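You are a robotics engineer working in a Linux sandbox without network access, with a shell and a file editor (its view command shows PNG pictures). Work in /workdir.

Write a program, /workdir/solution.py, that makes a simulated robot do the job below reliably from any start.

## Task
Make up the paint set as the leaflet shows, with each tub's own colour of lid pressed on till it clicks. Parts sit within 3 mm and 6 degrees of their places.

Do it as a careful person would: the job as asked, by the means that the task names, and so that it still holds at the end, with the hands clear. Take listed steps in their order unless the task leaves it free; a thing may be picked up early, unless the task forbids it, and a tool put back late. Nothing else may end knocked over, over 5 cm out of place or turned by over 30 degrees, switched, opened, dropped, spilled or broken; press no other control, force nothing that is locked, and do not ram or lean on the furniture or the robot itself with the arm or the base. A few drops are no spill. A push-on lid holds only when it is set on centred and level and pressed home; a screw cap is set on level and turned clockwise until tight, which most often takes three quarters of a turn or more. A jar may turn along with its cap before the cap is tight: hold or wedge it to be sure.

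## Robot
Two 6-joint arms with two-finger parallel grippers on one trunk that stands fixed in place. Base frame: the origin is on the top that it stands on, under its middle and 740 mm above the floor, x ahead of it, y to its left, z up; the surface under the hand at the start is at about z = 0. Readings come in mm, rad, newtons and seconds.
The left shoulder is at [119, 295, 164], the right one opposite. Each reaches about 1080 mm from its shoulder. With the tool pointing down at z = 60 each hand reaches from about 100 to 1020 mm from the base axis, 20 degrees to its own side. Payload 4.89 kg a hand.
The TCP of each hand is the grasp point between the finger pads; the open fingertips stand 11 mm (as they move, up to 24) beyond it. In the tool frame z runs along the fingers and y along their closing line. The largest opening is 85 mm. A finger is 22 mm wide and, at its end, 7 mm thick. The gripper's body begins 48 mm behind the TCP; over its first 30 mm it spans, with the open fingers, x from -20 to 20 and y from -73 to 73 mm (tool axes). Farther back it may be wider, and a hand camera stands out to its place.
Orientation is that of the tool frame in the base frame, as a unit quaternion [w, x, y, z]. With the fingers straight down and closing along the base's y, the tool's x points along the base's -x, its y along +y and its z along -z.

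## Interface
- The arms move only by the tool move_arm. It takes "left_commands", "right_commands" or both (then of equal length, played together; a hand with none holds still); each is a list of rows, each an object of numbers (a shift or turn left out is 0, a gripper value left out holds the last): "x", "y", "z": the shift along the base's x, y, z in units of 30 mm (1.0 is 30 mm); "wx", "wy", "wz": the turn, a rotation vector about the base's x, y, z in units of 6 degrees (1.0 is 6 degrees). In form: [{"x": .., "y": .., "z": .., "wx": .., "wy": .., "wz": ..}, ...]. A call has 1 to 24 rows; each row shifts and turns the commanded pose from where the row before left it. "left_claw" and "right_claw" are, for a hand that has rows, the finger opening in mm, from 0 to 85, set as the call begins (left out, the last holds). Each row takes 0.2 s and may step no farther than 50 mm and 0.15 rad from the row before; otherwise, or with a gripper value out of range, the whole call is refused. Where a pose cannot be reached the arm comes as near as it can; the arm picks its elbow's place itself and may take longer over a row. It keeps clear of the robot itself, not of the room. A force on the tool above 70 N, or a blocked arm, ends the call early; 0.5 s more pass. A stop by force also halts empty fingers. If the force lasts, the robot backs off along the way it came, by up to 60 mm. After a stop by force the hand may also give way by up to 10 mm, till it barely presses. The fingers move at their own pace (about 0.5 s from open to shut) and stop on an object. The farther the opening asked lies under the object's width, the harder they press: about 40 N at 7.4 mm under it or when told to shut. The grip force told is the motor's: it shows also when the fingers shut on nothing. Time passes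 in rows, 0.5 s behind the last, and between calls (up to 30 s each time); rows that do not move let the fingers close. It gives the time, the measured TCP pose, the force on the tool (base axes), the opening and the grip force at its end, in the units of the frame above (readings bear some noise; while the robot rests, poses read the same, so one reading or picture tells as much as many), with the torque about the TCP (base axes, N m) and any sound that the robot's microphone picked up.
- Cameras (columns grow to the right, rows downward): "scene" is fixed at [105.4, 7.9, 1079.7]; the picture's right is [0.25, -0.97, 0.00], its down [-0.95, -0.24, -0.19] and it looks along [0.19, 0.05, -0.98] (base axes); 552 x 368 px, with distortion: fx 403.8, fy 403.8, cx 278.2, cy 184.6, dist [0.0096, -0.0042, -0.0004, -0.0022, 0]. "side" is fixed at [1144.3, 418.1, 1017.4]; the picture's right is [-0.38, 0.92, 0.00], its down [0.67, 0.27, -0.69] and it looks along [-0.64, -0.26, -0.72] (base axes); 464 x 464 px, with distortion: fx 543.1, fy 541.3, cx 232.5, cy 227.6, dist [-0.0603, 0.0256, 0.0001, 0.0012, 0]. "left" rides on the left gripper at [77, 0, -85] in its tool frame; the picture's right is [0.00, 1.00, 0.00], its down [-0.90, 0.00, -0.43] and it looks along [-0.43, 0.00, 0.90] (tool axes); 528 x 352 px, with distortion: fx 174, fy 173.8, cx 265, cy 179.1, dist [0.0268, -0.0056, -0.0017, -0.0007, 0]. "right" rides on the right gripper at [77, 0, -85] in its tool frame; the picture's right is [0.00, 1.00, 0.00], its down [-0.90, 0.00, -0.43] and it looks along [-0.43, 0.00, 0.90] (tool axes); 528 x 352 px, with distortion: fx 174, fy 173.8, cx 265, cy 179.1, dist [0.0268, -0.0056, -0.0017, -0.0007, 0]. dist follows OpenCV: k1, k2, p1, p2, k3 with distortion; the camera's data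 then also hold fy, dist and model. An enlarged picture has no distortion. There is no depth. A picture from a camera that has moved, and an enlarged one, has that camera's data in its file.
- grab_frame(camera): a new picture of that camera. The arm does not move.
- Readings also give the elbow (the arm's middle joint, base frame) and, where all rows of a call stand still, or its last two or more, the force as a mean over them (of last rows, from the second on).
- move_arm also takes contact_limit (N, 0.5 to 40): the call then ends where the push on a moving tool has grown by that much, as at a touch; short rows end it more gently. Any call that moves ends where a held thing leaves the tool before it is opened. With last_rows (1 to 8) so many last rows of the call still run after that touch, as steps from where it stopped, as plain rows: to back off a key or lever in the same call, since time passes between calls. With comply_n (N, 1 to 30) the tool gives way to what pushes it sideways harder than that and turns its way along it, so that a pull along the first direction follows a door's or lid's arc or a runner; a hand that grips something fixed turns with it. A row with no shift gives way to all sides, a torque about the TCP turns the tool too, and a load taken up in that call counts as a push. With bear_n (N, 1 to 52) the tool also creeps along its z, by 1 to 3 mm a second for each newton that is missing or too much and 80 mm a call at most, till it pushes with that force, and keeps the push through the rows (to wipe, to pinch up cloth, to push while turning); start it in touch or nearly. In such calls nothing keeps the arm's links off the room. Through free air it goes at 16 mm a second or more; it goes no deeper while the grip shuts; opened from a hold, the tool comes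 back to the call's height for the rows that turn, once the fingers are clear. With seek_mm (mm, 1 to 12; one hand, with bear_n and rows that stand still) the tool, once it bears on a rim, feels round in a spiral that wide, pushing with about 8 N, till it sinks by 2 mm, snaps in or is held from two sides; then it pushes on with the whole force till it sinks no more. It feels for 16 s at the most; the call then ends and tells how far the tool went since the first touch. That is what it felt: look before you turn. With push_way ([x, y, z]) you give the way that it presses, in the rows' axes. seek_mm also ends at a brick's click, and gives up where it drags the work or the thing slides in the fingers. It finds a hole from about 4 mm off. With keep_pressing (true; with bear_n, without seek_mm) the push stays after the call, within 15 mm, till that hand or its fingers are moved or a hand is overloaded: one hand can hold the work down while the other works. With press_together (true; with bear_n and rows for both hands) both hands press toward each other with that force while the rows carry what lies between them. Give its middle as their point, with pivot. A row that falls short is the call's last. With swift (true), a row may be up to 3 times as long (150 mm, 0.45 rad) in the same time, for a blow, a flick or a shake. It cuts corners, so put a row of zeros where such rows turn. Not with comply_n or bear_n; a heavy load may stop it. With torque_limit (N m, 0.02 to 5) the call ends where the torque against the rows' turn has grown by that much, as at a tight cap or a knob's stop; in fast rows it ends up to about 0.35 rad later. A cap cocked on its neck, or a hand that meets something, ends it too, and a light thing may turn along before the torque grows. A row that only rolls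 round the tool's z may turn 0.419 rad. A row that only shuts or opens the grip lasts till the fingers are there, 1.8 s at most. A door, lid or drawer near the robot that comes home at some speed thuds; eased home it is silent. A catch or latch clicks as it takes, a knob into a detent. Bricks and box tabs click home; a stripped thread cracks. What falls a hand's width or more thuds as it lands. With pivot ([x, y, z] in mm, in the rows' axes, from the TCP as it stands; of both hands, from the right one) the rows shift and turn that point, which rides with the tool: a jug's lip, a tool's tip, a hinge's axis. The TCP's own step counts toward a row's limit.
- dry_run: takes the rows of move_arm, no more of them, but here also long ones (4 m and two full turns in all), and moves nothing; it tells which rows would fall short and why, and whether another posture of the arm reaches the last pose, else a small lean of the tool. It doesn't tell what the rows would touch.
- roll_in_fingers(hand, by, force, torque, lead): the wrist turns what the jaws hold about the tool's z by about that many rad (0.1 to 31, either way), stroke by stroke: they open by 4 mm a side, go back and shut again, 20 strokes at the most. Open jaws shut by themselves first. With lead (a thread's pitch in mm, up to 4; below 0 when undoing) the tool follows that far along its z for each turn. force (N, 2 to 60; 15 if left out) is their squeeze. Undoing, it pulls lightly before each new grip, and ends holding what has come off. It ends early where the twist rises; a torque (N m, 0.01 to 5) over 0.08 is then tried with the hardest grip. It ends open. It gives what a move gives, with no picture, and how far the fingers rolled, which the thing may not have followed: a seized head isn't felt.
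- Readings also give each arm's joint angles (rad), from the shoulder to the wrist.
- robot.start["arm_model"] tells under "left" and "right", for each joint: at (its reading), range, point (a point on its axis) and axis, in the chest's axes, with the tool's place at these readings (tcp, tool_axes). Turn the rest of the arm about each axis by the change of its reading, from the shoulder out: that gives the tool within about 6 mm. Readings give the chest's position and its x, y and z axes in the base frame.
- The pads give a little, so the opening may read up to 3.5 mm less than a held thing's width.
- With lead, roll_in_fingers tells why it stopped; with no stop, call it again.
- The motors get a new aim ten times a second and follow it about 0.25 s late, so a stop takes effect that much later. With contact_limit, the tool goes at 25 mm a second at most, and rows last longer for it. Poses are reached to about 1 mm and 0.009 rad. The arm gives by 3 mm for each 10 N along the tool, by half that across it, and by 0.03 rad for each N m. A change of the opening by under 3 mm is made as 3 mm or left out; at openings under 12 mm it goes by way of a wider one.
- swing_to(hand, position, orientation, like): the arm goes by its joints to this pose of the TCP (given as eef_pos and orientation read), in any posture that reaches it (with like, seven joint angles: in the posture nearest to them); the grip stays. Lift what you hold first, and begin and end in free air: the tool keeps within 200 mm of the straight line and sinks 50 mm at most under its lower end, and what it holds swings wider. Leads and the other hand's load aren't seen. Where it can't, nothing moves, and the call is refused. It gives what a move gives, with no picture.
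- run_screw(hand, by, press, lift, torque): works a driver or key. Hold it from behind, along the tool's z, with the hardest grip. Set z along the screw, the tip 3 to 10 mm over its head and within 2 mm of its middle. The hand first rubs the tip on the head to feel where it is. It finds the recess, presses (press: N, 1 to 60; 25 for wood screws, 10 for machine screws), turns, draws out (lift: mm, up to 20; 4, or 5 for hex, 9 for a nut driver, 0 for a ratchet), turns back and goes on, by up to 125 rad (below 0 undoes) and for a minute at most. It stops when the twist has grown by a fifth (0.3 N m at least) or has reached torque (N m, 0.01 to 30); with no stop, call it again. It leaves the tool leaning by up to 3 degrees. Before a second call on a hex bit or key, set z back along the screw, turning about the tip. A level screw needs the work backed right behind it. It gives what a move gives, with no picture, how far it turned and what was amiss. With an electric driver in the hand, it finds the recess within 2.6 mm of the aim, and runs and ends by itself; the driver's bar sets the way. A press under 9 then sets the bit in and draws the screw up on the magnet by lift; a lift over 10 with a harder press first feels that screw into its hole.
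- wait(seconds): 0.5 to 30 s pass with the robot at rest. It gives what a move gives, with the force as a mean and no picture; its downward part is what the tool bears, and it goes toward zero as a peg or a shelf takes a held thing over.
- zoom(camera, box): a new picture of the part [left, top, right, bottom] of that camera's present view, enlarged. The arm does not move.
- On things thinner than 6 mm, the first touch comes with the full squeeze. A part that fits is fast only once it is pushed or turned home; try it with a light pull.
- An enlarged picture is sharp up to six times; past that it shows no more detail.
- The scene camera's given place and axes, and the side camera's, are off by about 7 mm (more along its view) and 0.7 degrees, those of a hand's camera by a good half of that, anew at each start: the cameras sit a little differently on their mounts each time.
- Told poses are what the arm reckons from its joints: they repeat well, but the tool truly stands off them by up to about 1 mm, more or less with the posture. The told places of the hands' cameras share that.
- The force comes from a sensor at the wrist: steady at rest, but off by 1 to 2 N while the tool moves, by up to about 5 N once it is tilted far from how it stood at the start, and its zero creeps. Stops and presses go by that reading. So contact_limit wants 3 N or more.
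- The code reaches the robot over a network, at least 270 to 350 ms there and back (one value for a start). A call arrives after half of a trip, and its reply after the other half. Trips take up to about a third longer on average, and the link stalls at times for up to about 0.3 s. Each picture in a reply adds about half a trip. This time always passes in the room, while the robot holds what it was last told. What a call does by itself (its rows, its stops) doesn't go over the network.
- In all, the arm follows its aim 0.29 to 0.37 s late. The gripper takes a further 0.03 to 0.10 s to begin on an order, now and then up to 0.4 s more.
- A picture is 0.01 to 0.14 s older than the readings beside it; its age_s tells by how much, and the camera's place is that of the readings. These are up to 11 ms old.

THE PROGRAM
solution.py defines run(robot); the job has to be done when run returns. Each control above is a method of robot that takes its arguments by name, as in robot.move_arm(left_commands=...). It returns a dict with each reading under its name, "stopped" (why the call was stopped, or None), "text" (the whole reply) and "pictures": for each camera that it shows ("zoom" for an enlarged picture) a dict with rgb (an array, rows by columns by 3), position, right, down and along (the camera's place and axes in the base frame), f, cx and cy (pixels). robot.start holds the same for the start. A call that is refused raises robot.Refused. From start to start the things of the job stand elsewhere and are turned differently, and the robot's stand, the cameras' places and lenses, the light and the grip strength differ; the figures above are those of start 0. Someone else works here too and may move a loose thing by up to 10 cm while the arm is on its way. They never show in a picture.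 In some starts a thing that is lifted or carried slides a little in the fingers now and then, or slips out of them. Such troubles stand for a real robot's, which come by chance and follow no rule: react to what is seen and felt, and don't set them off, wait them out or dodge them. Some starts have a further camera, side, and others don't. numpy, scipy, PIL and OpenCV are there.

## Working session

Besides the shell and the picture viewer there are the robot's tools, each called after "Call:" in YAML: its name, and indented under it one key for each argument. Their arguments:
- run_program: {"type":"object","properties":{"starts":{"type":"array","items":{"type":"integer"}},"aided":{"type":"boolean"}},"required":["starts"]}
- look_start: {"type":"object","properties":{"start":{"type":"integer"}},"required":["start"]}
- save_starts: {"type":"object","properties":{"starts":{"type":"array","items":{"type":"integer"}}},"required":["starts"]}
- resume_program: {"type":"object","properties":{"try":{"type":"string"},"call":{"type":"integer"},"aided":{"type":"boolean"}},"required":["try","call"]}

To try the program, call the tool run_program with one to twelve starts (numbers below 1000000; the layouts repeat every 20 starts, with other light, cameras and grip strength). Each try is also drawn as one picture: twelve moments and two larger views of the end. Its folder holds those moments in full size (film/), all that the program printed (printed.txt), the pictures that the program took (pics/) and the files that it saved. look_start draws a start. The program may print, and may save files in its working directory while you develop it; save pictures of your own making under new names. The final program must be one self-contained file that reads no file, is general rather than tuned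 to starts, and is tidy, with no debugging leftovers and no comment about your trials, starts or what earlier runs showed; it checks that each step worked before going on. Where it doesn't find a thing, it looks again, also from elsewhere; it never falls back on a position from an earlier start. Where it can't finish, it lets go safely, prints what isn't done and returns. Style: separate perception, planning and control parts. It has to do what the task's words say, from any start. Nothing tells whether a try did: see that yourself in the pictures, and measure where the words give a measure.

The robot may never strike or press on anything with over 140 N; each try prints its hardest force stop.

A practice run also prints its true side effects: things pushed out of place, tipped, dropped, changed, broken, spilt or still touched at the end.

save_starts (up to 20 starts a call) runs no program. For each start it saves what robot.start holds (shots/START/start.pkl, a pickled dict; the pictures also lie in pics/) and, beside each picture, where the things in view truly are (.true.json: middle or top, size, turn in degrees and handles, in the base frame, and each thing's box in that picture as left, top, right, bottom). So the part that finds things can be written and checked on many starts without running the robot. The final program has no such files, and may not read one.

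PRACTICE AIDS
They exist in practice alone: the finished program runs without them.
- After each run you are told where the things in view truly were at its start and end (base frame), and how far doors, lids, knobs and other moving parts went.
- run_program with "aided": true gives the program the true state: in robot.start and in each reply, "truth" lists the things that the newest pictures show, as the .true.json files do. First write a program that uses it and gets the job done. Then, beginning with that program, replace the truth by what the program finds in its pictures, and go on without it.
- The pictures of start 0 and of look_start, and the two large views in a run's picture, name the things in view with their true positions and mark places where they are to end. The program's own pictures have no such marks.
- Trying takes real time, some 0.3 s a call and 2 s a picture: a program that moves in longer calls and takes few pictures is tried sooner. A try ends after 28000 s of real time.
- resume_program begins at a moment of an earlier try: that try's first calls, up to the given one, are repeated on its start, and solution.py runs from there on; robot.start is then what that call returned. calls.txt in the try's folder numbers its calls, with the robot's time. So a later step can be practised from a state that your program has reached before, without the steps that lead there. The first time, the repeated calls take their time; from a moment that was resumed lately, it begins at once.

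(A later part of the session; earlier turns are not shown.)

```bash
cd /workdir; ls; wc -l src/*.py; cat src/a_model.py
```

```text
dev
pics
runs
shots
solution.py
src
start0
tmp
  413 src/a_model.py
  386 src/b_perception.py
  282 src/c_planning.py
  127 src/d_control.py
  448 src/e_job.py
 1656 total
"""Make up the paint set: each tub into the ring of its colour, its lid clicked on, the brush into its socket.

Lengths are in mm, forces in N and angles in rad. Places are in the base frame unless said otherwise.
The parts of this file: geometry, models of the things and of the robot, perception, planning, control, the job.
"""
from dataclasses import dataclass, replace
from functools import lru_cache
from itertools import combinations, product
from typing import NamedTuple

import cv2
import numpy as np
from scipy.optimize import least_squares
from scipy.spatial.transform import Rotation

# ======================================================================================================================
# Geometry
# ======================================================================================================================

X, Y, Z = np.eye(3)
DEG = np.pi / 180


def norm(v):
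    return np.linalg.norm(v, axis=-1)


def unit(v):
    return v / np.maximum(norm(v), 1e-12)[..., None]


def wrap(angle):
    return (angle + np.pi) % (2 * np.pi) - np.pi


def heading(angle):
    """The level unit vector at this angle from the x axis."""
    return np.stack([np.cos(angle), np.sin(angle), np.zeros_like(angle)], axis=-1)


def bearing(v):
    return np.arctan2(v[1], v[0])


def angle_between(a, b):
    return np.arccos(np.clip(unit(a) @ unit(b), -1, 1))


def rotation(vector):
    return Rotation.from_rotvec(vector).as_matrix()


def rotation_vector(matrix):
    return Rotation.from_matrix(matrix).as_rotvec()


def swing(a, b):
    """The rotation vector of the shortest turn from direction a to direction b."""
    axis = np.cross(a, b)
    return (unit(axis) if norm(axis) > 1e-9 else Y) * angle_between(a, b)


class Pose:
    """A frame: its origin p and its axes, the columns of R."""

    def __init__(self, p, R=np.eye(3)):
        self.p, self.R = np.array(p, float), R

    def __matmul__(self, other):
        return Pose(self(other.p), self.R @ other.R)

    def __call__(self, points):
        return np.asarray(points) @ self.R.T + self.p

    def local(self, points):
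        return (points - self.p) @ self.R

    def inverse(self):
        return Pose(-self.p @ self.R, self.R.T)

    def shifted(self, shift):
        return Pose(self.p + shift, self.R)

    def nudged(self, step, pivot=np.zeros(3)):
        """This frame shifted by step[:3] and turned by step[3:] about pivot, all in its own axes."""
        turn = rotation(step[3:])
        return self @ Pose(step[:3] + pivot - turn @ pivot, turn)

    @property
    def axis(self):
        return self.R[:, 2]

    @property
    def lean(self):
        return angle_between(self.axis, Z)


class Box(NamedTuple):
    pose: Pose
    half: np.ndarray

    @staticmethod
    def spanning(x, y, z):
        span = np.array([x, y, z], float)
        return Box(Pose(span.mean(1)), abs(span[:, 1] - span[:, 0]) / 2)

    def within(self, frame):
        return Box(frame @ self.pose, self.half)

    def grown(self, margin):
        return Box(self.pose, self.half + margin)

    def surface(self, spacing):
        """Points that cover the faces."""
        grid = np.array(list(product(*(np.linspace(-1, 1, int(np.ceil(2 * h / spacing)) + 1) for h in self.half))))
        return self.pose(grid[abs(grid).max(1) == 1] * self.half)

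    def distance(self, points):
        beyond = abs(self.pose.local(points)) - self.half
        return norm(np.maximum(beyond, 0)) + np.minimum(beyond.max(-1), 0)

    def hit(self, origin, rays):
        """How far each ray runs before it enters."""
        start, way = self.pose.local(origin), rays @ self.pose.R + 1e-12
        a, b = (-self.half - start) / way, (self.half - start) / way
        enter, leave = np.minimum(a, b).max(1), np.maximum(a, b).min(1)
        return np.where((0 < enter) & (enter < leave), enter, np.inf)


class Balls(NamedTuple):
    centres: np.ndarray
    radii: np.ndarray

    @staticmethod
    def along(*rods):
        """Balls that fill rods, each given as (one end, other end, radius)."""
        rows = [np.linspace([*a, r], [*b, r], int(norm(np.subtract(b, a)) / (0.8 * r)) + 2) for a, b, r in rods]
        rows = np.concatenate(rows)
        return Balls(rows[:, :3], rows[:, 3])

    def grown(self, margin):
        return Balls(self.centres, self.radii + margin)

    def distance(self, points):
        squares = (points ** 2).sum(1)[:, None] - 2 * points @ self.centres.T + (self.centres ** 2).sum(1)
        return (np.sqrt(np.maximum(squares, 0)) - self.radii).min(1)

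    def hit(self, origin, rays):
        to = self.centres - origin
        along = rays @ to.T
        inside = self.radii ** 2 - (to ** 2).sum(1) + along ** 2
        enter = along - np.sqrt(np.maximum(inside, 0))
        return np.where((inside > 0) & (enter > 0), enter, np.inf).min(1)


# ======================================================================================================================
# Models of the things
# ======================================================================================================================

RED, ORANGE, YELLOW, GREEN, BLUE, PURPLE, WOOD = range(7)
GREY, HIDDEN = -1, -2
NAMES = ('red', 'orange', 'yellow', 'green', 'blue', 'purple')
LEAFLET_ORDER = (YELLOW, ORANGE, RED, PURPLE, BLUE, GREEN)


class Shape:
    """A solid of revolution about z.

    Each row of its profile is (radius, height, whether the stretch from there to the next row is coloured).
    Each row of its hull is a cylinder (radius, from, to). It is gripped at the height grip, where it is width wide.
    """

    def __init__(self, profile, hull, grip=0.0, width=0.0):
        self.r, self.z, coloured = np.array(profile, float).T
        self.coloured = coloured[:-1] > 0
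        self.hull, self.grip, self.width = hull, grip * Z, width
        self.middle = (self.z.min() + self.z.max()) / 2 * Z
        self.size = np.hypot(self.r, self.z - self.middle[2]).max()
        circle = heading(np.arange(16) * np.pi / 8)
        self.surface = np.concatenate([r * circle + z * Z for r, low, high in hull
                                       for z in np.linspace(low, high, int((high - low) / 14) + 2)])

    def hit(self, origin, rays):
        """How far each ray runs before it meets the surface, and whether that is coloured there."""
        dr, dz = np.diff(self.r), np.diff(self.z)
        length = np.hypot(dr, dz)
        dr, dz = dr / length, dz / length
        # Along a stretch of the profile, dz * radius = offset + slope * run.
        offset, slope = dz * self.r[:-1] + dr * (origin[2] - self.z[:-1]), dr * rays[:, 2:]
        sideways, inward = (rays[:, :2] ** 2).sum(1)[:, None], (rays[:, :2] @ origin[:2])[:, None]
        away = origin[:2] @ origin[:2]
        a, b = dz ** 2 * sideways - slope ** 2 + 1e-15, dz ** 2 * inward - offset * slope
        root = np.sqrt(np.maximum(b ** 2 - a * (dz ** 2 * away - offset ** 2), 0))
        run = np.stack([-b - root, -b + root]) / a
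        r = np.sqrt(np.maximum(away + 2 * inward * run + sideways * run ** 2, 0)) - self.r[:-1]
        z = origin[2] + rays[:, 2:] * run - self.z[:-1]
        on = (abs(r * dz - z * dr) < 1e-3) & (abs(r * dr + z * dz - length / 2) <= length / 2) & (run > 0)
        run = np.where(on, run, np.inf).min(0)
        return run.min(1), self.coloured[run.argmin(1)]

    def contours(self, eye):
        """Points and tangents of all that may show as an edge from eye: the profile's circles and the flanks."""
        circle = heading(np.arange(48) * np.pi / 24)
        points = [r * circle + z * Z for r, z in zip(self.r, self.z) if r > 0]
        tangents = [np.cross(Z, circle)] * len(points)
        for r0, r1, z0, z1 in zip(self.r, self.r[1:], self.z, self.z[1:]):
            grazing = (r0 + (r1 - r0) * (eye[2] - z0) / (z1 - z0)) / norm(eye[:2]) if abs(z1 - z0) > 5 else 1
            if abs(grazing) < 1:
                for out in heading(bearing(eye) + np.array([-1, 1]) * np.arccos(grazing)):
                    line = np.linspace(r0 * out + z0 * Z, r1 * out + z1 * Z, int(abs(z1 - z0) / 2) + 2)
                    points.append(line[1:-1])
                    tangents.append(unit(np.diff(line, axis=0))[1:])
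        return np.concatenate(points), np.concatenate(tangents)


TUB = Shape([(0, 0, 0), (14.5, 0, 0), (15.4, 1, 1), (15.4, 21, 0), (15.5, 23, 0), (13.35, 23, 0), (13.35, 30, 0),
             (12.15, 30, 0), (12.15, 29.7, 1), (0, 29.7, 0)], hull=[(15.5, 0, 30)], grip=17, width=31)
LID = Shape([(0, 10, 1), (15, 10, 1), (15, 0, 1), (17, 0, 1), (16.9, 11.3, 1), (16.3, 12, 1), (0, 12, 0)],
            hull=[(17, 0, 12)], grip=6, width=34)
BRUSH = Shape([(0, 0, 1), (4.8, 0, 1), (6.5, 2, 1), (6.5, 83, 1), (5.05, 104, 0), (4.6, 125, 0), (5.5, 133, 0),
               (1.5, 149, 0), (0, 149, 0)], hull=[(6.5, 0, 149)], grip=86, width=13)
BLOCK = Shape([(32, 0, 1), (32, 33.5, 1), (30.5, 35, 1), (8, 35, 1), (8, 8, 1), (0, 8, 0)], hull=[(32, 0, 35)])
RING = Shape([(20.35, 0, 1), (19.56, 9.9, 1), (17.3, 9.9, 1), (16.15, 9, 1), (16.15, 0, 0)], hull=[(20, 0, 10)])
SOCKET = Shape([(14.2, 0, 0), (11, 30, 0), (8.55, 30, 0), (7, 28.4, 0), (7, 0, 0)], hull=[(14, 0, 12), (13, 12, 30)])


class Body(NamedTuple):
    shape: Shape
    colour: int
    pose: Pose

    def within(self, frame):
        return Body(self.shape, self.colour, frame @ self.pose)

    @property
    def middle(self):
        return self.pose(self.shape.middle)

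    def distance(self, points):
        local = self.pose.local(points)
        nearest = np.inf
        for radius, low, high in self.shape.hull:
            out, up = norm(local[:, :2]) - radius, abs(local[:, 2] - (low + high) / 2) - (high - low) / 2
            gap = np.hypot(np.maximum(out, 0), np.maximum(up, 0)) + np.minimum(np.maximum(out, up), 0)
            nearest = np.minimum(nearest, gap)
        return nearest


# The holder, in its own frame: the origin is on the table between the middle rings, x points to the socket's end.
PLATE = Box.spanning((-93.5, 142.5), (-64, 64), (0, 8))
RING_SEATS = {colour: Pose([58 * (colour % 3 - 1), 30 if colour < GREEN else -30, 8]) for colour in LEAFLET_ORDER}
RINGS = [Body(RING, colour, seat) for colour, seat in RING_SEATS.items()]
BRUSH_SEAT = Pose([114, 30, 8])
CLOSED_LID = 23 * Z
BRUSH_IN_BLOCK = 8 * Z

# The leaflet's stand, in its own frame: the origin is the middle of the sheet's lower edge, x points to its back.
SHEET = Pose([0, 0, 3], rotation(30 * DEG * Y))
SHEET_HALF_WIDTH, SHEET_HEIGHT = 210, 303
STAND = Box.spanning((0, 100), (-SHEET_HALF_WIDTH, SHEET_HALF_WIDTH), (0, SHEET_HEIGHT)).within(SHEET)


@dataclass(eq=False)
class Thing:
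    """A loose thing, and what is known of it."""
    name: str
    shape: Shape
    colour: int
    seat: Pose = None           # where it belongs, in the holder's frame
    base: 'Thing' = None        # the thing that has to be in place under it
    pose: Pose = None           # where it lies loose, if that is known
    hint: np.ndarray = None     # else, where something of its colour was seen
    placed: bool = False

    def at(self, pose):
        return Body(self.shape, self.colour, pose)


class World:
    """What is known of the table top."""

    def __init__(self):
        self.holder = self.stand = None
        self.strangers = []
        tubs = [Thing(f'{NAMES[c]} tub', TUB, c, RING_SEATS[c]) for c in LEAFLET_ORDER]
        lids = [Thing(f'{NAMES[t.colour]} lid', LID, t.colour, t.seat.shifted(CLOSED_LID), t) for t in tubs]
        self.brush, self.block = Thing('brush', BRUSH, WOOD, BRUSH_SEAT), Thing('brush block', BLOCK, WOOD)
        self.brush_in_block = True
        self.parts = tubs + lids + [self.brush]

    def fittings(self, without=None):
        """All that is on the holder, in its frame."""
        placed = [part.at(part.seat) for part in self.parts if part.placed and part is not without]
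        return RINGS + [Body(SOCKET, GREY, BRUSH_SEAT)] + placed

    def loose(self, without=None):
        return [thing.at(thing.pose) for thing in self.parts + [self.block] if thing.pose and thing is not without]

    def bodies(self, without=None):
        return [body.within(self.holder) for body in self.fittings(without) if self.holder] + self.loose(without)

    def obstacles(self, without=None):
        plate = [PLATE.within(self.holder)] if self.holder else []
        stand = [STAND.within(self.stand).grown(6)] if self.stand else []
        return self.bodies(without) + plate + stand + self.strangers + POST

    def move(self, thing, pose):
        thing.pose, thing.hint = pose, None
        if thing is self.block and self.brush_in_block:
            self.brush.pose = pose.shifted(BRUSH_IN_BLOCK)


# ======================================================================================================================
# Model of the robot
# ======================================================================================================================

POST = [Balls.along(((0, 0, 0), (0, 0, 15), 52), ((0, 0, 50), (0, 0, 100), 26), ((0, 0, 100), (-200, 0, 900), 21)),
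        Box.spanning((-120, 74), (-28, 28), (76, 102))]
DOWN = np.diag([-1.0, 1.0, -1.0])
CAMERA_AXES = rotation(-25.5 * DEG * Y) @ rotation(90 * DEG * Z)
CAMERA = Pose([77, 0, -85], CAMERA_AXES)
WIDE_OPEN = 85


def tool_axes(yaw, pitch=0.0):
    """The axes of a tool that points down, turned by yaw; pitch raises the camera's side."""
    return rotation(yaw * Z) @ DOWN @ rotation(pitch * Y)


def fingertip(gap):
    """How far the fingers reach beyond the TCP."""
    return np.sqrt(57 ** 2 - (gap / 2 - 6) ** 2) - 32.9


def finger_boxes(gap):
    """Pads, finger backs and knuckles, in the tool frame."""
    tip = fingertip(gap)
    return [Box.spanning((-x, x), side * (gap / 2 + np.array(y)), tip - np.array(z)) for side in (-1, 1)
            for x, y, z in ((11, (0, 7.5), (0, 38)), (8, (7.5, 14), (8, 40)), (14, (0, 28), (34, 66)))]


PALM = Box.spanning((-20, 20), (-73, 73), (-78, -48))
HOUSINGS = [Box.spanning((-38, 38), (-38, 38), (-130, -72)), Box.spanning((-54, -30), (-22, 22), (-127, -63)),
            Box.spanning((40, 107), (-18, 18), (-128, -72))]


@lru_cache(maxsize=None)
def hand_skin(gap):
    """Balls over the hand's surface, in the tool frame; their radii are the room that is to be left."""
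    fingers = np.concatenate([box.surface(11) for box in finger_boxes(gap)])
    rest = np.concatenate([box.surface(24) for box in [PALM] + HOUSINGS])
    rest = rest[(rest[:, 2] > -100) | (norm(rest[:, :2]) > 50)]
    room = np.clip(1 + 0.1 * (fingertip(gap) - fingers[:, 2]), 1, 5)
    return Balls(np.concatenate([fingers, rest]), np.concatenate([room, np.full(len(rest), 8.0)]))


class Arm:
    """The kinematics of one arm, with its elbow up."""
    SHOULDER_HEIGHT, UPPER_ARM, FOREARM, WRIST_OFFSET, WRIST_LENGTH, TOOL_LENGTH = 164, 425, 392, 134, 100, 242

    def __init__(self, side, foot):
        self.side, self.sign, self.foot = side, 1 if side == 'right' else -1, np.array([foot[0], foot[1], 0.0])

    def posture(self, tool):
        """The links as rods and the angle of the last joint; None where the tool's pose is out of reach."""
        wrist = tool.p - self.TOOL_LENGTH * tool.axis
        distance = norm((wrist - self.foot)[:2])
        if distance < self.WRIST_OFFSET + 40:
            return None
        pan = wrap(bearing(wrist - self.foot) - np.arcsin(self.sign * self.WRIST_OFFSET / distance))
        ahead, across = heading(pan), heading(pan + np.pi / 2)
        link = np.cross(tool.axis, across)
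        if norm(link) < 0.35 or abs(pan) > 2.93:
            return None
        link, aside = unit(link), self.sign * across
        shoulder, knuckle = self.foot + self.SHOULDER_HEIGHT * Z, wrist - self.WRIST_LENGTH * link
        out, up = (knuckle - shoulder) @ ahead, knuckle[2] - shoulder[2]
        span = np.hypot(out, up)
        if not 150 < span < self.UPPER_ARM + self.FOREARM - 6:
            return None
        rise = np.arctan2(up, out) + np.arccos((self.UPPER_ARM ** 2 + span ** 2 - self.FOREARM ** 2)
                                               / (2 * self.UPPER_ARM * span))
        elbow = shoulder + self.UPPER_ARM * (np.cos(rise) * ahead + np.sin(rise) * Z)
        roll = np.arctan2(link @ tool.R[:, 1], -link @ tool.R[:, 0])
        if abs(roll) > 2.95:
            return None
        forearm_end = knuckle - (self.WRIST_OFFSET - 7) * aside
        inner = [(self.foot, shoulder, 66), (shoulder, shoulder + 145 * aside, 64),
                 (shoulder + 138 * aside, elbow + 138 * aside, 52)]
        outer = [(elbow + 145 * aside, elbow + 7 * aside, 62), (elbow + 7 * aside, forearm_end, 44),
                 (forearm_end - 10 * aside, knuckle, 44), (knuckle - 15 * link, wrist, 44),
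                 (wrist - 15 * tool.axis, tool.p - 130 * tool.axis, 44)]
        return inner, outer, roll

    def links(self, tool):
        """Balls that fill the arm up to its wrist."""
        inner, outer, _ = self.posture(tool) or ([(self.foot, self.foot + 200 * Z, 200)], [], 0)
        return Balls.along(*inner, *outer[:-1])

    def solid(self, tool):
        """Balls that fill the arm and its hand."""
        rods = (((0, -45, -60), (0, 45, -60), 40), ((0, 0, -100), CAMERA.p, 38), ((0, -35, -5), (0, 35, -5), 28),
                ((0, 0, -100), (0, 0, -self.TOOL_LENGTH), 44))
        hand = Balls.along(*((tool(a), tool(b), radius) for a, b, radius in rods))
        return Balls(*map(np.concatenate, zip(self.links(tool), hand)))

    def parked(self):
        """A folded pose behind the arm's foot, where the shoulder too is turned away from the work."""
        pan = -self.sign * 160 * DEG
        place = self.foot + 330 * heading(pan) + self.sign * self.WRIST_OFFSET * heading(pan + np.pi / 2)
        return Pose(place + 340 * Z, tool_axes(pan))
```

```bash
cd /workdir; cat src/b_perception.py
```

```text
# ======================================================================================================================
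# Perception
# ======================================================================================================================

# Each colour's hue and how far it may stray, in degrees.
HUES = {RED: (-2, 12), ORANGE: (19, 9), YELLOW: (49, 13), GREEN: (128, 38), BLUE: (-136, 18), PURPLE: (-93, 22),
        WOOD: (34, 15)}
WORK_ZONE = Box.spanning((-60, 760), (-620, 620), (-100, 200))

# How far a first guess may be off, along and about a thing's own axes.
ON_TABLE = np.array([10, 10, 0, 0, 0, 0])
HOLDER_ON_TABLE = np.array([10, 10, 0, 0, 0, 0.1])
IN_FINGERS = np.array([2, 0.3, 2, 0.01, 0.04, 0])
ANY_WAY = np.array([6, 6, 6, 0.3, 0.3, 0])


class View:
    """A picture without distortion or colour cast, its camera's pose, and the screens that hide things in it."""

    def __init__(self, picture, pose, screens):
        self.pose, self.screens, self.f = pose, screens, picture['f']
        self.centre = np.array([picture['cx'], picture['cy']])
        rgb = np.asarray(picture['rgb'], np.float32)
        if picture.get('dist') is not None:
            lens, ideal = (np.array([[self.f, 0, self.centre[0]], [0, fy, self.centre[1]], [0, 0, 1]])
                           for fy in (picture.get('fy', self.f), self.f))
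            rgb = cv2.undistort(rgb, lens, np.asarray(picture['dist'], float), None, ideal)
        rgb = cv2.GaussianBlur(rgb, (0, 0), 0.7)
        sample = rgb[::4, ::4].reshape(-1, 3) + 1
        sample = sample[sample.max(1) > 0.6 * np.median(sample.max(1))]
        rgb = rgb / np.median(sample / sample.mean(1, keepdims=True), axis=0)
        warm, green = rgb[..., 0] - (rgb[..., 1] + rgb[..., 2]) / 2, 0.866 * (rgb[..., 1] - rgb[..., 2])
        self.grey, self.chroma, self.hue = rgb.mean(2), np.hypot(warm, green), np.degrees(np.arctan2(green, warm))
        self.saturation = self.chroma / (rgb.max(2) + 15)
        self.size = np.array(self.grey.shape[::-1])
        self.strengths = {}

    def strength(self, colour):
        """How much of this colour each pixel has."""
        if colour not in self.strengths:
            hue, stray = HUES[colour]
            off = abs((self.hue - hue + 180) % 360 - 180)
            self.strengths[colour] = self.chroma * np.clip(0.5 + (stray - off) / 4, 0, 1)
        return self.strengths[colour]

    def mask(self, colour):
        return (self.strength(colour) > 0.5 * self.chroma) & (self.saturation > 0.21)

    def project(self, points, pose=None):
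        local = (pose or self.pose).local(points)
        return self.centre + self.f * local[..., :2] / np.maximum(local[..., 2:], 1)

    def scale(self, points):
        """Pixels to the millimetre at these points."""
        return self.f / np.maximum(self.pose.local(points)[..., 2], 1)

    def rays(self, pixels):
        flat = (pixels - self.centre) / self.f
        return unit(np.concatenate([flat, np.ones_like(flat[..., :1])], axis=-1) @ self.pose.R.T)

    def at_height(self, pixel, height):
        ray = self.rays(pixel)
        return self.pose.p + ray * (height - self.pose.p[2]) / min(ray[2], -1e-3)

    def contains(self, pixels):
        return ((pixels > 2) & (pixels < self.size - 3)).all(-1)

    @staticmethod
    def sample(image, pixels):
        return cv2.remap(image.astype(np.float32), pixels.astype(np.float32), None, cv2.INTER_LINEAR)

    def render(self, pixels, bodies, screens=True):
        """The distance and the colour that these pixels would show of the bodies."""
        rays = self.rays(pixels).reshape(-1, 3)
        depth, colours = np.full(len(rays), np.inf), np.full(len(rays), GREY)
        for body in bodies:
            to = body.middle - self.pose.p
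            near = np.flatnonzero(to @ to - (rays @ to) ** 2 < body.shape.size ** 2)
            if len(near):
                run, coloured = body.shape.hit(body.pose.local(self.pose.p), rays[near] @ body.pose.R)
                first = run < depth[near]
                depth[near[first]], colours[near[first]] = run[first], np.where(coloured[first], body.colour, GREY)
        if screens:
            for screen in self.screens:
                colours[screen.hit(self.pose.p, rays) < depth] = HIDDEN
            colours[~self.contains(pixels).ravel()] = HIDDEN
        return depth.reshape(pixels.shape[:-1]), colours.reshape(pixels.shape[:-1])

    def blobs(self, colour):
        """The middles of the patches of this colour over the table, with their widths."""
        _, _, stats, _ = cv2.connectedComponentsWithStats(self.mask(colour).astype(np.uint8))
        found = []
        for left, top, width, height, area in stats[1:][stats[1:, 4] >= 12]:
            pixel = np.array([left + (width - 1) / 2, top + (height - 1) / 2])
            point = self.at_height(pixel, 16)
            scale = self.scale(point)
            steep = self.rays(pixel)[2] < -0.5
            if steep and area > 50 * scale ** 2 and WORK_ZONE.distance(point) < 0:
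                found.append((point, max(width, height) / scale))
        return found


# ---- Fine places, from the edges of coloured surfaces ----------------------------------------------------------------

class Edges(NamedTuple):
    """Points of a model, and the edges that a view shows for them."""
    view: View
    points: np.ndarray
    pixels: np.ndarray
    normals: np.ndarray
    scales: np.ndarray
    expected: int

    def misfit(self, frame, camera=None):
        return ((self.view.project(frame(self.points), camera) - self.pixels) * self.normals).sum(1) / self.scales

    def agreeing(self, frame, camera=None):
        return int((abs(self.misfit(frame, camera)) < 0.35 + 0.6 / self.scales).sum())


class Fit(NamedTuple):
    pose: Pose
    support: float      # the share of the expected edge points that the pictures bear out
    edges: list


def trace_edges(view, frame, members, others, reach):
    """Look for the members' colour edges within reach of where they would show if their frame stood at frame."""
    bodies = [member.within(frame) for member in members]
    points, tangents, colours = [], [], []
    for body in bodies:
        local, along = body.shape.contours(body.pose.local(view.pose.p))
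        points.append(body.pose(local))
        tangents.append(along @ body.pose.R.T)
        colours.append(np.full(len(local), body.colour))
    points, tangents, colours = map(np.concatenate, (points, tangents, colours))
    pixels, scales = view.project(points), view.scale(points)
    normals = unit(view.project(points + 0.1 * tangents) - pixels)[:, ::-1] * [1, -1]

    across = np.array([-0.8, -0.06, 0.06, 0.8])[:, None, None]
    depth, shown = view.render(pixels + across * scales[:, None] * normals, bodies + others)
    own = shown == colours
    clean = (own[0] == own[1]) & (own[1] != own[2]) & (own[2] == own[3]) & (shown != HIDDEN).all(0) & (colours >= 0)
    clean &= abs(depth[1:3].min(0) - norm(points - view.pose.p)) < 2.5
    normals = np.where(own[0][:, None], normals, -normals)
    points, pixels, normals, scales, colours = (a[clean] for a in (points, pixels, normals, scales, colours))
    if not len(points):
        return Edges(view, points, pixels, normals, scales, 0)

    half = max(reach * np.median(scales), 1.5)
    step = max(0.5, half / 40)
    offsets = np.arange(-np.ceil(half / step) - 3, np.ceil(half / step) + 4) * step
    lines = pixels[:, None] + normals[:, None] * offsets[:, None]
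    strength = np.zeros(lines.shape[:2])
    for colour in set(colours):
        strength[colours == colour] = view.sample(view.strength(colour), lines[colours == colour])
    # The compressed strength picks the border of the colour and not of its shading; the plain one then places it.
    compressed = strength / (strength + 30)
    fall = compressed[:, 1:-5] - compressed[:, 5:-1]
    chosen, rows = fall.argmax(1) + 3, np.arange(len(fall))
    slope = np.maximum(strength[:, :-1] - strength[:, 1:], 0) ** 2
    weights = slope * (abs(np.arange(slope.shape[1]) + 1 - chosen[:, None]) <= 4)
    offset = weights @ (offsets[:-1] + step / 2) / (weights.sum(1) + 1e-9)
    found = fall[rows, chosen - 3] > 0.09
    return Edges(view, frame.local(points[found]), (pixels + normals * offset[:, None])[found], normals[found],
                 scales[found], len(points))


def fit_frame(views, guess, members, others, spread, reaches=(5, 2.5, 1.2), pivot=np.zeros(3)):
    """Move the frame of a rigid group of bodies until their edges lie on those in the pictures."""
    free = spread > 0

    def frame(x):
        step = np.zeros(6)
        step[free] = x * spread[free]
        return guess.nudged(step, pivot)

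    x, edges = np.zeros(free.sum()), []
    for reach in reaches:
        edges = [trace_edges(view, frame(x), members, others, reach) for view in views]
        x = least_squares(lambda x: np.concatenate([e.misfit(frame(x)) for e in edges] + [0.4 * x * min(reach / 6, 1)]),
                          x, loss='cauchy', f_scale=reach / 5, max_nfev=25).x
    expected = sum(e.expected for e in edges)
    return Fit(frame(x), sum(e.agreeing(frame(x)) for e in edges) / max(expected, 16), edges)


def fit_thing(views, thing, guess, others, spread, reaches=(5, 2.5, 1.2)):
    return fit_frame(views, guess, [thing.at(Pose(np.zeros(3)))], others, spread, reaches, thing.shape.grip)


# ---- Rough places, from the outlines of coloured patches -------------------------------------------------------------

class Patch:
    """A square of a view round a point, sampled evenly: which samples have a colour, and which may be trusted."""

    def __init__(self, view, point, colour, others, size, reach):
        self.view, self.colour, self.point = view, colour, point
        self.pitch = max(size / 24, 1.0)
        self.margin = int(reach / self.pitch) + 1
        count = int(1.25 * size / self.pitch) + 5 + self.margin
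        line = np.arange(-count, count + 1) * self.pitch * view.scale(point)
        self.pixels = view.project(point) + np.stack(np.meshgrid(line, line), axis=-1)
        depth, shown = view.render(self.pixels, others)
        taken = cv2.dilate((shown == colour).astype(np.uint8), np.ones((5, 5), np.uint8)) > 0
        self.open = ~(taken | (shown == HIDDEN) | (depth < norm(point - view.pose.p) - 5))
        self.coloured = (view.sample(view.mask(colour), self.pixels) > 0.5) & self.open

    def match(self, body):
        """Slide the body's outline over the patch. Gives the overlap's worth and quality, and the body's pixel."""
        inner = self.pixels[self.margin:-self.margin, self.margin:-self.margin]
        outline = (self.view.render(inner, [body], screens=False)[1] == self.colour).astype(np.float32)
        wider = cv2.dilate(outline, np.ones((9, 9), np.uint8))
        both, visible, nearby = (cv2.matchTemplate(image.astype(np.float32), template, cv2.TM_CCORR) for
                                 image, template in ((self.coloured, outline), (self.open, outline),
                                                     (self.coloured, wider)))
        worth = np.where(visible > max(0.4 * outline.sum(), 20), 3 * both - visible - nearby, -1e6)
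        best = np.unravel_index(worth.argmax(), worth.shape)
        quality = both[best] / (visible[best] + nearby[best] - both[best]) if worth[best] > -1e6 else np.nan
        shift = self.pixels[best] - inner[0, 0]
        return worth[best] * self.pitch ** 2, quality, self.view.project(body.middle) + shift


def spot(view, body, others, reach):
    """Look for a body near its place, at its height. Gives worth, quality (nan if it cannot be seen) and pose."""
    pixel = view.project(body.middle)
    if not view.contains(pixel) or view.rays(pixel)[2] > -0.55:
        return -np.inf, np.nan, body.pose
    worth, quality, pixel = Patch(view, body.middle, body.colour, others, body.shape.size, reach).match(body)
    return worth, quality, body.pose.shifted(view.at_height(pixel, body.middle[2]) - body.middle)


def locate_holder(views, world, spread=HOLDER_ON_TABLE, also=()):
    """The fit of the holder: where it was, or else wherever its pattern of colours shows. None if it is not seen."""
    def fit(guess):
        others = [body.within(guess) for body in world.fittings()[len(RINGS):]] + world.loose() + list(also)
        return fit_frame(views, guess, RINGS, others, spread, reaches=(7, 3.5, 1.5, 1.2))

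    if world.holder:
        found = fit(world.holder)
        if found.support > 0.6:
            return found
    blobs = [(colour, point) for view in views for colour in RING_SEATS for point, width in view.blobs(colour)
             if 18 < width < 75]
    guesses = []
    for (c0, p0), (c1, p1) in combinations(blobs, 2):
        seen, true = p1 - p0, RING_SEATS[c1].p - RING_SEATS[c0].p
        if c0 != c1 and abs(norm(seen) - norm(true)) < 12:
            turn = rotation((bearing(seen) - bearing(true)) * Z)
            guess = Pose(((p0 + p1) / 2 - turn @ (RING_SEATS[c0].p + true / 2)) * [1, 1, 0], turn)
            misses = [min([norm((point - guess(seat.p))[:2]) for c, point in blobs if c == colour] + [16])
                      for colour, seat in RING_SEATS.items()]
            guesses.append((sum(misses), sum(miss < 16 for miss in misses), guess))
    for _, matched, guess in sorted(guesses, key=lambda entry: entry[0])[:4]:
        if matched >= 3:
            found = fit(guess)
            if found.support > 0.55:
                return found
    return None


def locate_loose(views, world, reach=12):
    """Bring the places of the loose things up to date, as far as these views show them standing on the table."""
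    def best(thing, poses, reach):
        others = [] if thing is world.block and world.brush_in_block else world.bodies(without=thing)
        found = [spot(view, thing.at(pose), others, reach) for view, pose in poses]
        return max(found, key=lambda entry: entry[0], default=(-np.inf, np.nan, None))

    missing = []
    for thing in world.parts[:-1] + [world.block]:
        if thing.pose:
            _, quality, pose = best(thing, [(view, thing.pose) for view in views], reach)
            if quality > 0.6 and thing.pose.lean < 0.01:
                world.move(thing, pose)
            elif not quality > 0.4:
                missing.append(thing)
        elif not thing.placed:
            missing.append(thing)
    blobs = {colour: [(view, point) for view in views for point, width in view.blobs(colour) if width < 130]
             for colour in {thing.colour for thing in missing}}
    found = []
    for thing in missing:
        near = [(view, Pose(point * [1, 1, 0])) for view, point in blobs[thing.colour]
                if not thing.pose or norm(point - thing.pose.p) < 150]
        found.append((*best(thing, near, 16), thing))
    for _, _, pose, thing in sorted((entry for entry in found if entry[1] > 0.68), key=lambda entry: -entry[1]):
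        if all(norm((body.pose.p - pose.p)[:2]) > 24 for body in world.loose(without=thing) if body.shape is not BRUSH):
            world.move(thing, pose)


def locate_strays(views, world, colours=HUES):
    """Patches of colour that no known thing accounts for, largest first: (area, colour, place)."""
    strays = []
    for view, colour in product(views, colours):
        for point, width in view.blobs(colour):
            patch = Patch(view, point, colour, world.bodies(), min(width, 170) / 2, 0)
            solid = cv2.morphologyEx(patch.coloured.astype(np.uint8), cv2.MORPH_OPEN, np.ones((3, 3), np.uint8)) > 0
            if solid.sum() * patch.pitch ** 2 > 70:
                strays.append((solid.sum() * patch.pitch ** 2, colour, view.at_height(patch.pixels[solid].mean(0), 16)))
    return sorted(strays, key=lambda entry: -entry[0])


def overlap(view, body, others):
    """How well the body's colour, as it would show, and that in the picture cover each other; nan if it is hidden."""
    patch = Patch(view, body.middle, body.colour, others, body.shape.size, 0)
    outline = view.render(patch.pixels, others + [body])[1] == body.colour
    outline &= patch.open
    wider = cv2.dilate(outline.astype(np.uint8), np.ones((9, 9), np.uint8)) > 0
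    either = (outline | patch.coloured & wider).sum()
    return (outline & patch.coloured).sum() / either if outline.sum() > 30 else np.nan


def solve_pose(views, part, hint, others):
    """The pose of a part that may lie any way near the hint, from views of several sides; None if nothing fits."""
    shape = part.shape
    patches = [Patch(view, hint, part.colour, others, shape.size, 22 + 0.3 * shape.size) for view in views]
    leans = np.array([0, 30, 60, 80, 90, 100, 120, 150, 180]) * DEG
    guesses = []
    for lean in leans:
        for way in np.linspace(0, 2 * np.pi, int(np.sin(lean) * (48 if shape is BRUSH else 18)) + 1, endpoint=False):
            axes = rotation(way * Z) @ rotation(lean * Y)
            body = part.at(Pose(hint - axes @ shape.middle, axes))
            matches = [patch.match(body) for patch in patches]
            rays = [(view.pose.p, view.rays(m[2]), m[0]) for view, m in zip(views, matches) if m[1] > 0]
            if len(rays) >= 2:
                across = [np.eye(3) - np.outer(ray, ray) for _, ray, _ in rays]
                middle = np.linalg.solve(sum(across), sum(a @ eye for a, (eye, _, _) in zip(across, rays)))
                miss = max(norm(a @ (middle - eye)) for a, (eye, _, _) in zip(across, rays))
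                worth = sum(worth for _, _, worth in rays)
                guesses.append((worth - 0.03 * miss * abs(worth), body.pose.shifted(middle - hint)))
    results = []
    for _, guess in sorted(guesses, key=lambda entry: -entry[0])[:8]:
        fit = fit_thing(views, part, guess, others, ANY_WAY, reaches=(6, 4, 2, 1.2))
        covers = [c for c in (overlap(view, part.at(fit.pose), others) for view in views) if c >= 0]
        if covers and fit.pose(shape.surface)[:, 2].min() > -4:
            results.append((fit.support + np.mean(covers), fit.pose))
    score, pose = max(results, key=lambda entry: entry[0], default=(0, None))
    return pose if score > 1.1 else None


def locate_stand(view):
    """The pose of the leaflet's stand, from its bright sheet against the table; None if that is not seen."""
    zone = np.array(list(product(np.linspace(150, 450, 12), np.linspace(-350, 350, 24), [0])))
    table = np.median(view.sample(view.grey, view.project(zone)[None]))
    bright = np.clip((view.grey / table - 1.15) / 0.25, 0, 1)
    lower = [((0, y, 0), Z) for y in np.linspace(-190, 190, 14)]
    sides = [((0, side * SHEET_HALF_WIDTH, z), -side * Y) for side in (-1, 1) for z in np.linspace(20, 200, 7)]
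    border, inward = np.array(lower + sides, float).transpose(1, 0, 2)

    def search(xs, ys, yaws, depth):
        places, results = np.array(list(product(xs, ys, [0]))), []
        for yaw in yaws:
            turn = rotation(yaw * Z)
            inside, outside = (view.project(places[:, None] + SHEET(border + way * inward) @ turn.T)
                               for way in (depth, -depth))
            step = view.sample(bright, inside) - view.sample(bright, outside)
            score = (step * (view.contains(inside) & view.contains(outside))).sum(1)
            top = score >= score.max() - 0.3
            results.append((score.max(), *np.median(places[top], axis=0)[:2], yaw))
        return max(results)

    _, x, y, yaw = search(np.arange(300, 720, 8), np.arange(-450, 450, 8), np.arange(-24, 25, 3) * DEG, 14)
    around = np.arange(-16, 17, 1.5)
    score, x, y, yaw = search(x + around, y + around, yaw + np.arange(-4, 4.1, 0.5) * DEG, 5)
    return Pose([x, y, 0], rotation(yaw * Z)) if score > 10 else None


def calibrate(tools, fits, mount):
    """The camera's pose in the tool frame, the holder's pose and the worst support, from several views of it."""
    guess = fits[0].pose
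    guess = Pose(guess.p * [1, 1, 0], rotation(bearing(guess.R[:, 0]) * Z))
    spread = np.array([6, 6, 6, 0.01, 0.01, 0.01])

    def poses(x):
        return mount.nudged(x[:6] * spread), guess.nudged(np.array([x[6], x[7], 0, 0, 0, x[8] / 100]))

    def misfit(x):
        camera, holder = poses(x)
        return np.concatenate([fit.edges[0].misfit(holder, tool @ camera) for tool, fit in zip(tools, fits)]
                              + [2 * x[:6]])

    x = least_squares(misfit, np.zeros(9), loss='soft_l1', f_scale=0.4).x
    camera, holder = poses(x)
    worst = max(np.median(abs(fit.edges[0].misfit(holder, tool @ camera))) for tool, fit in zip(tools, fits))
    return camera, holder, worst
```

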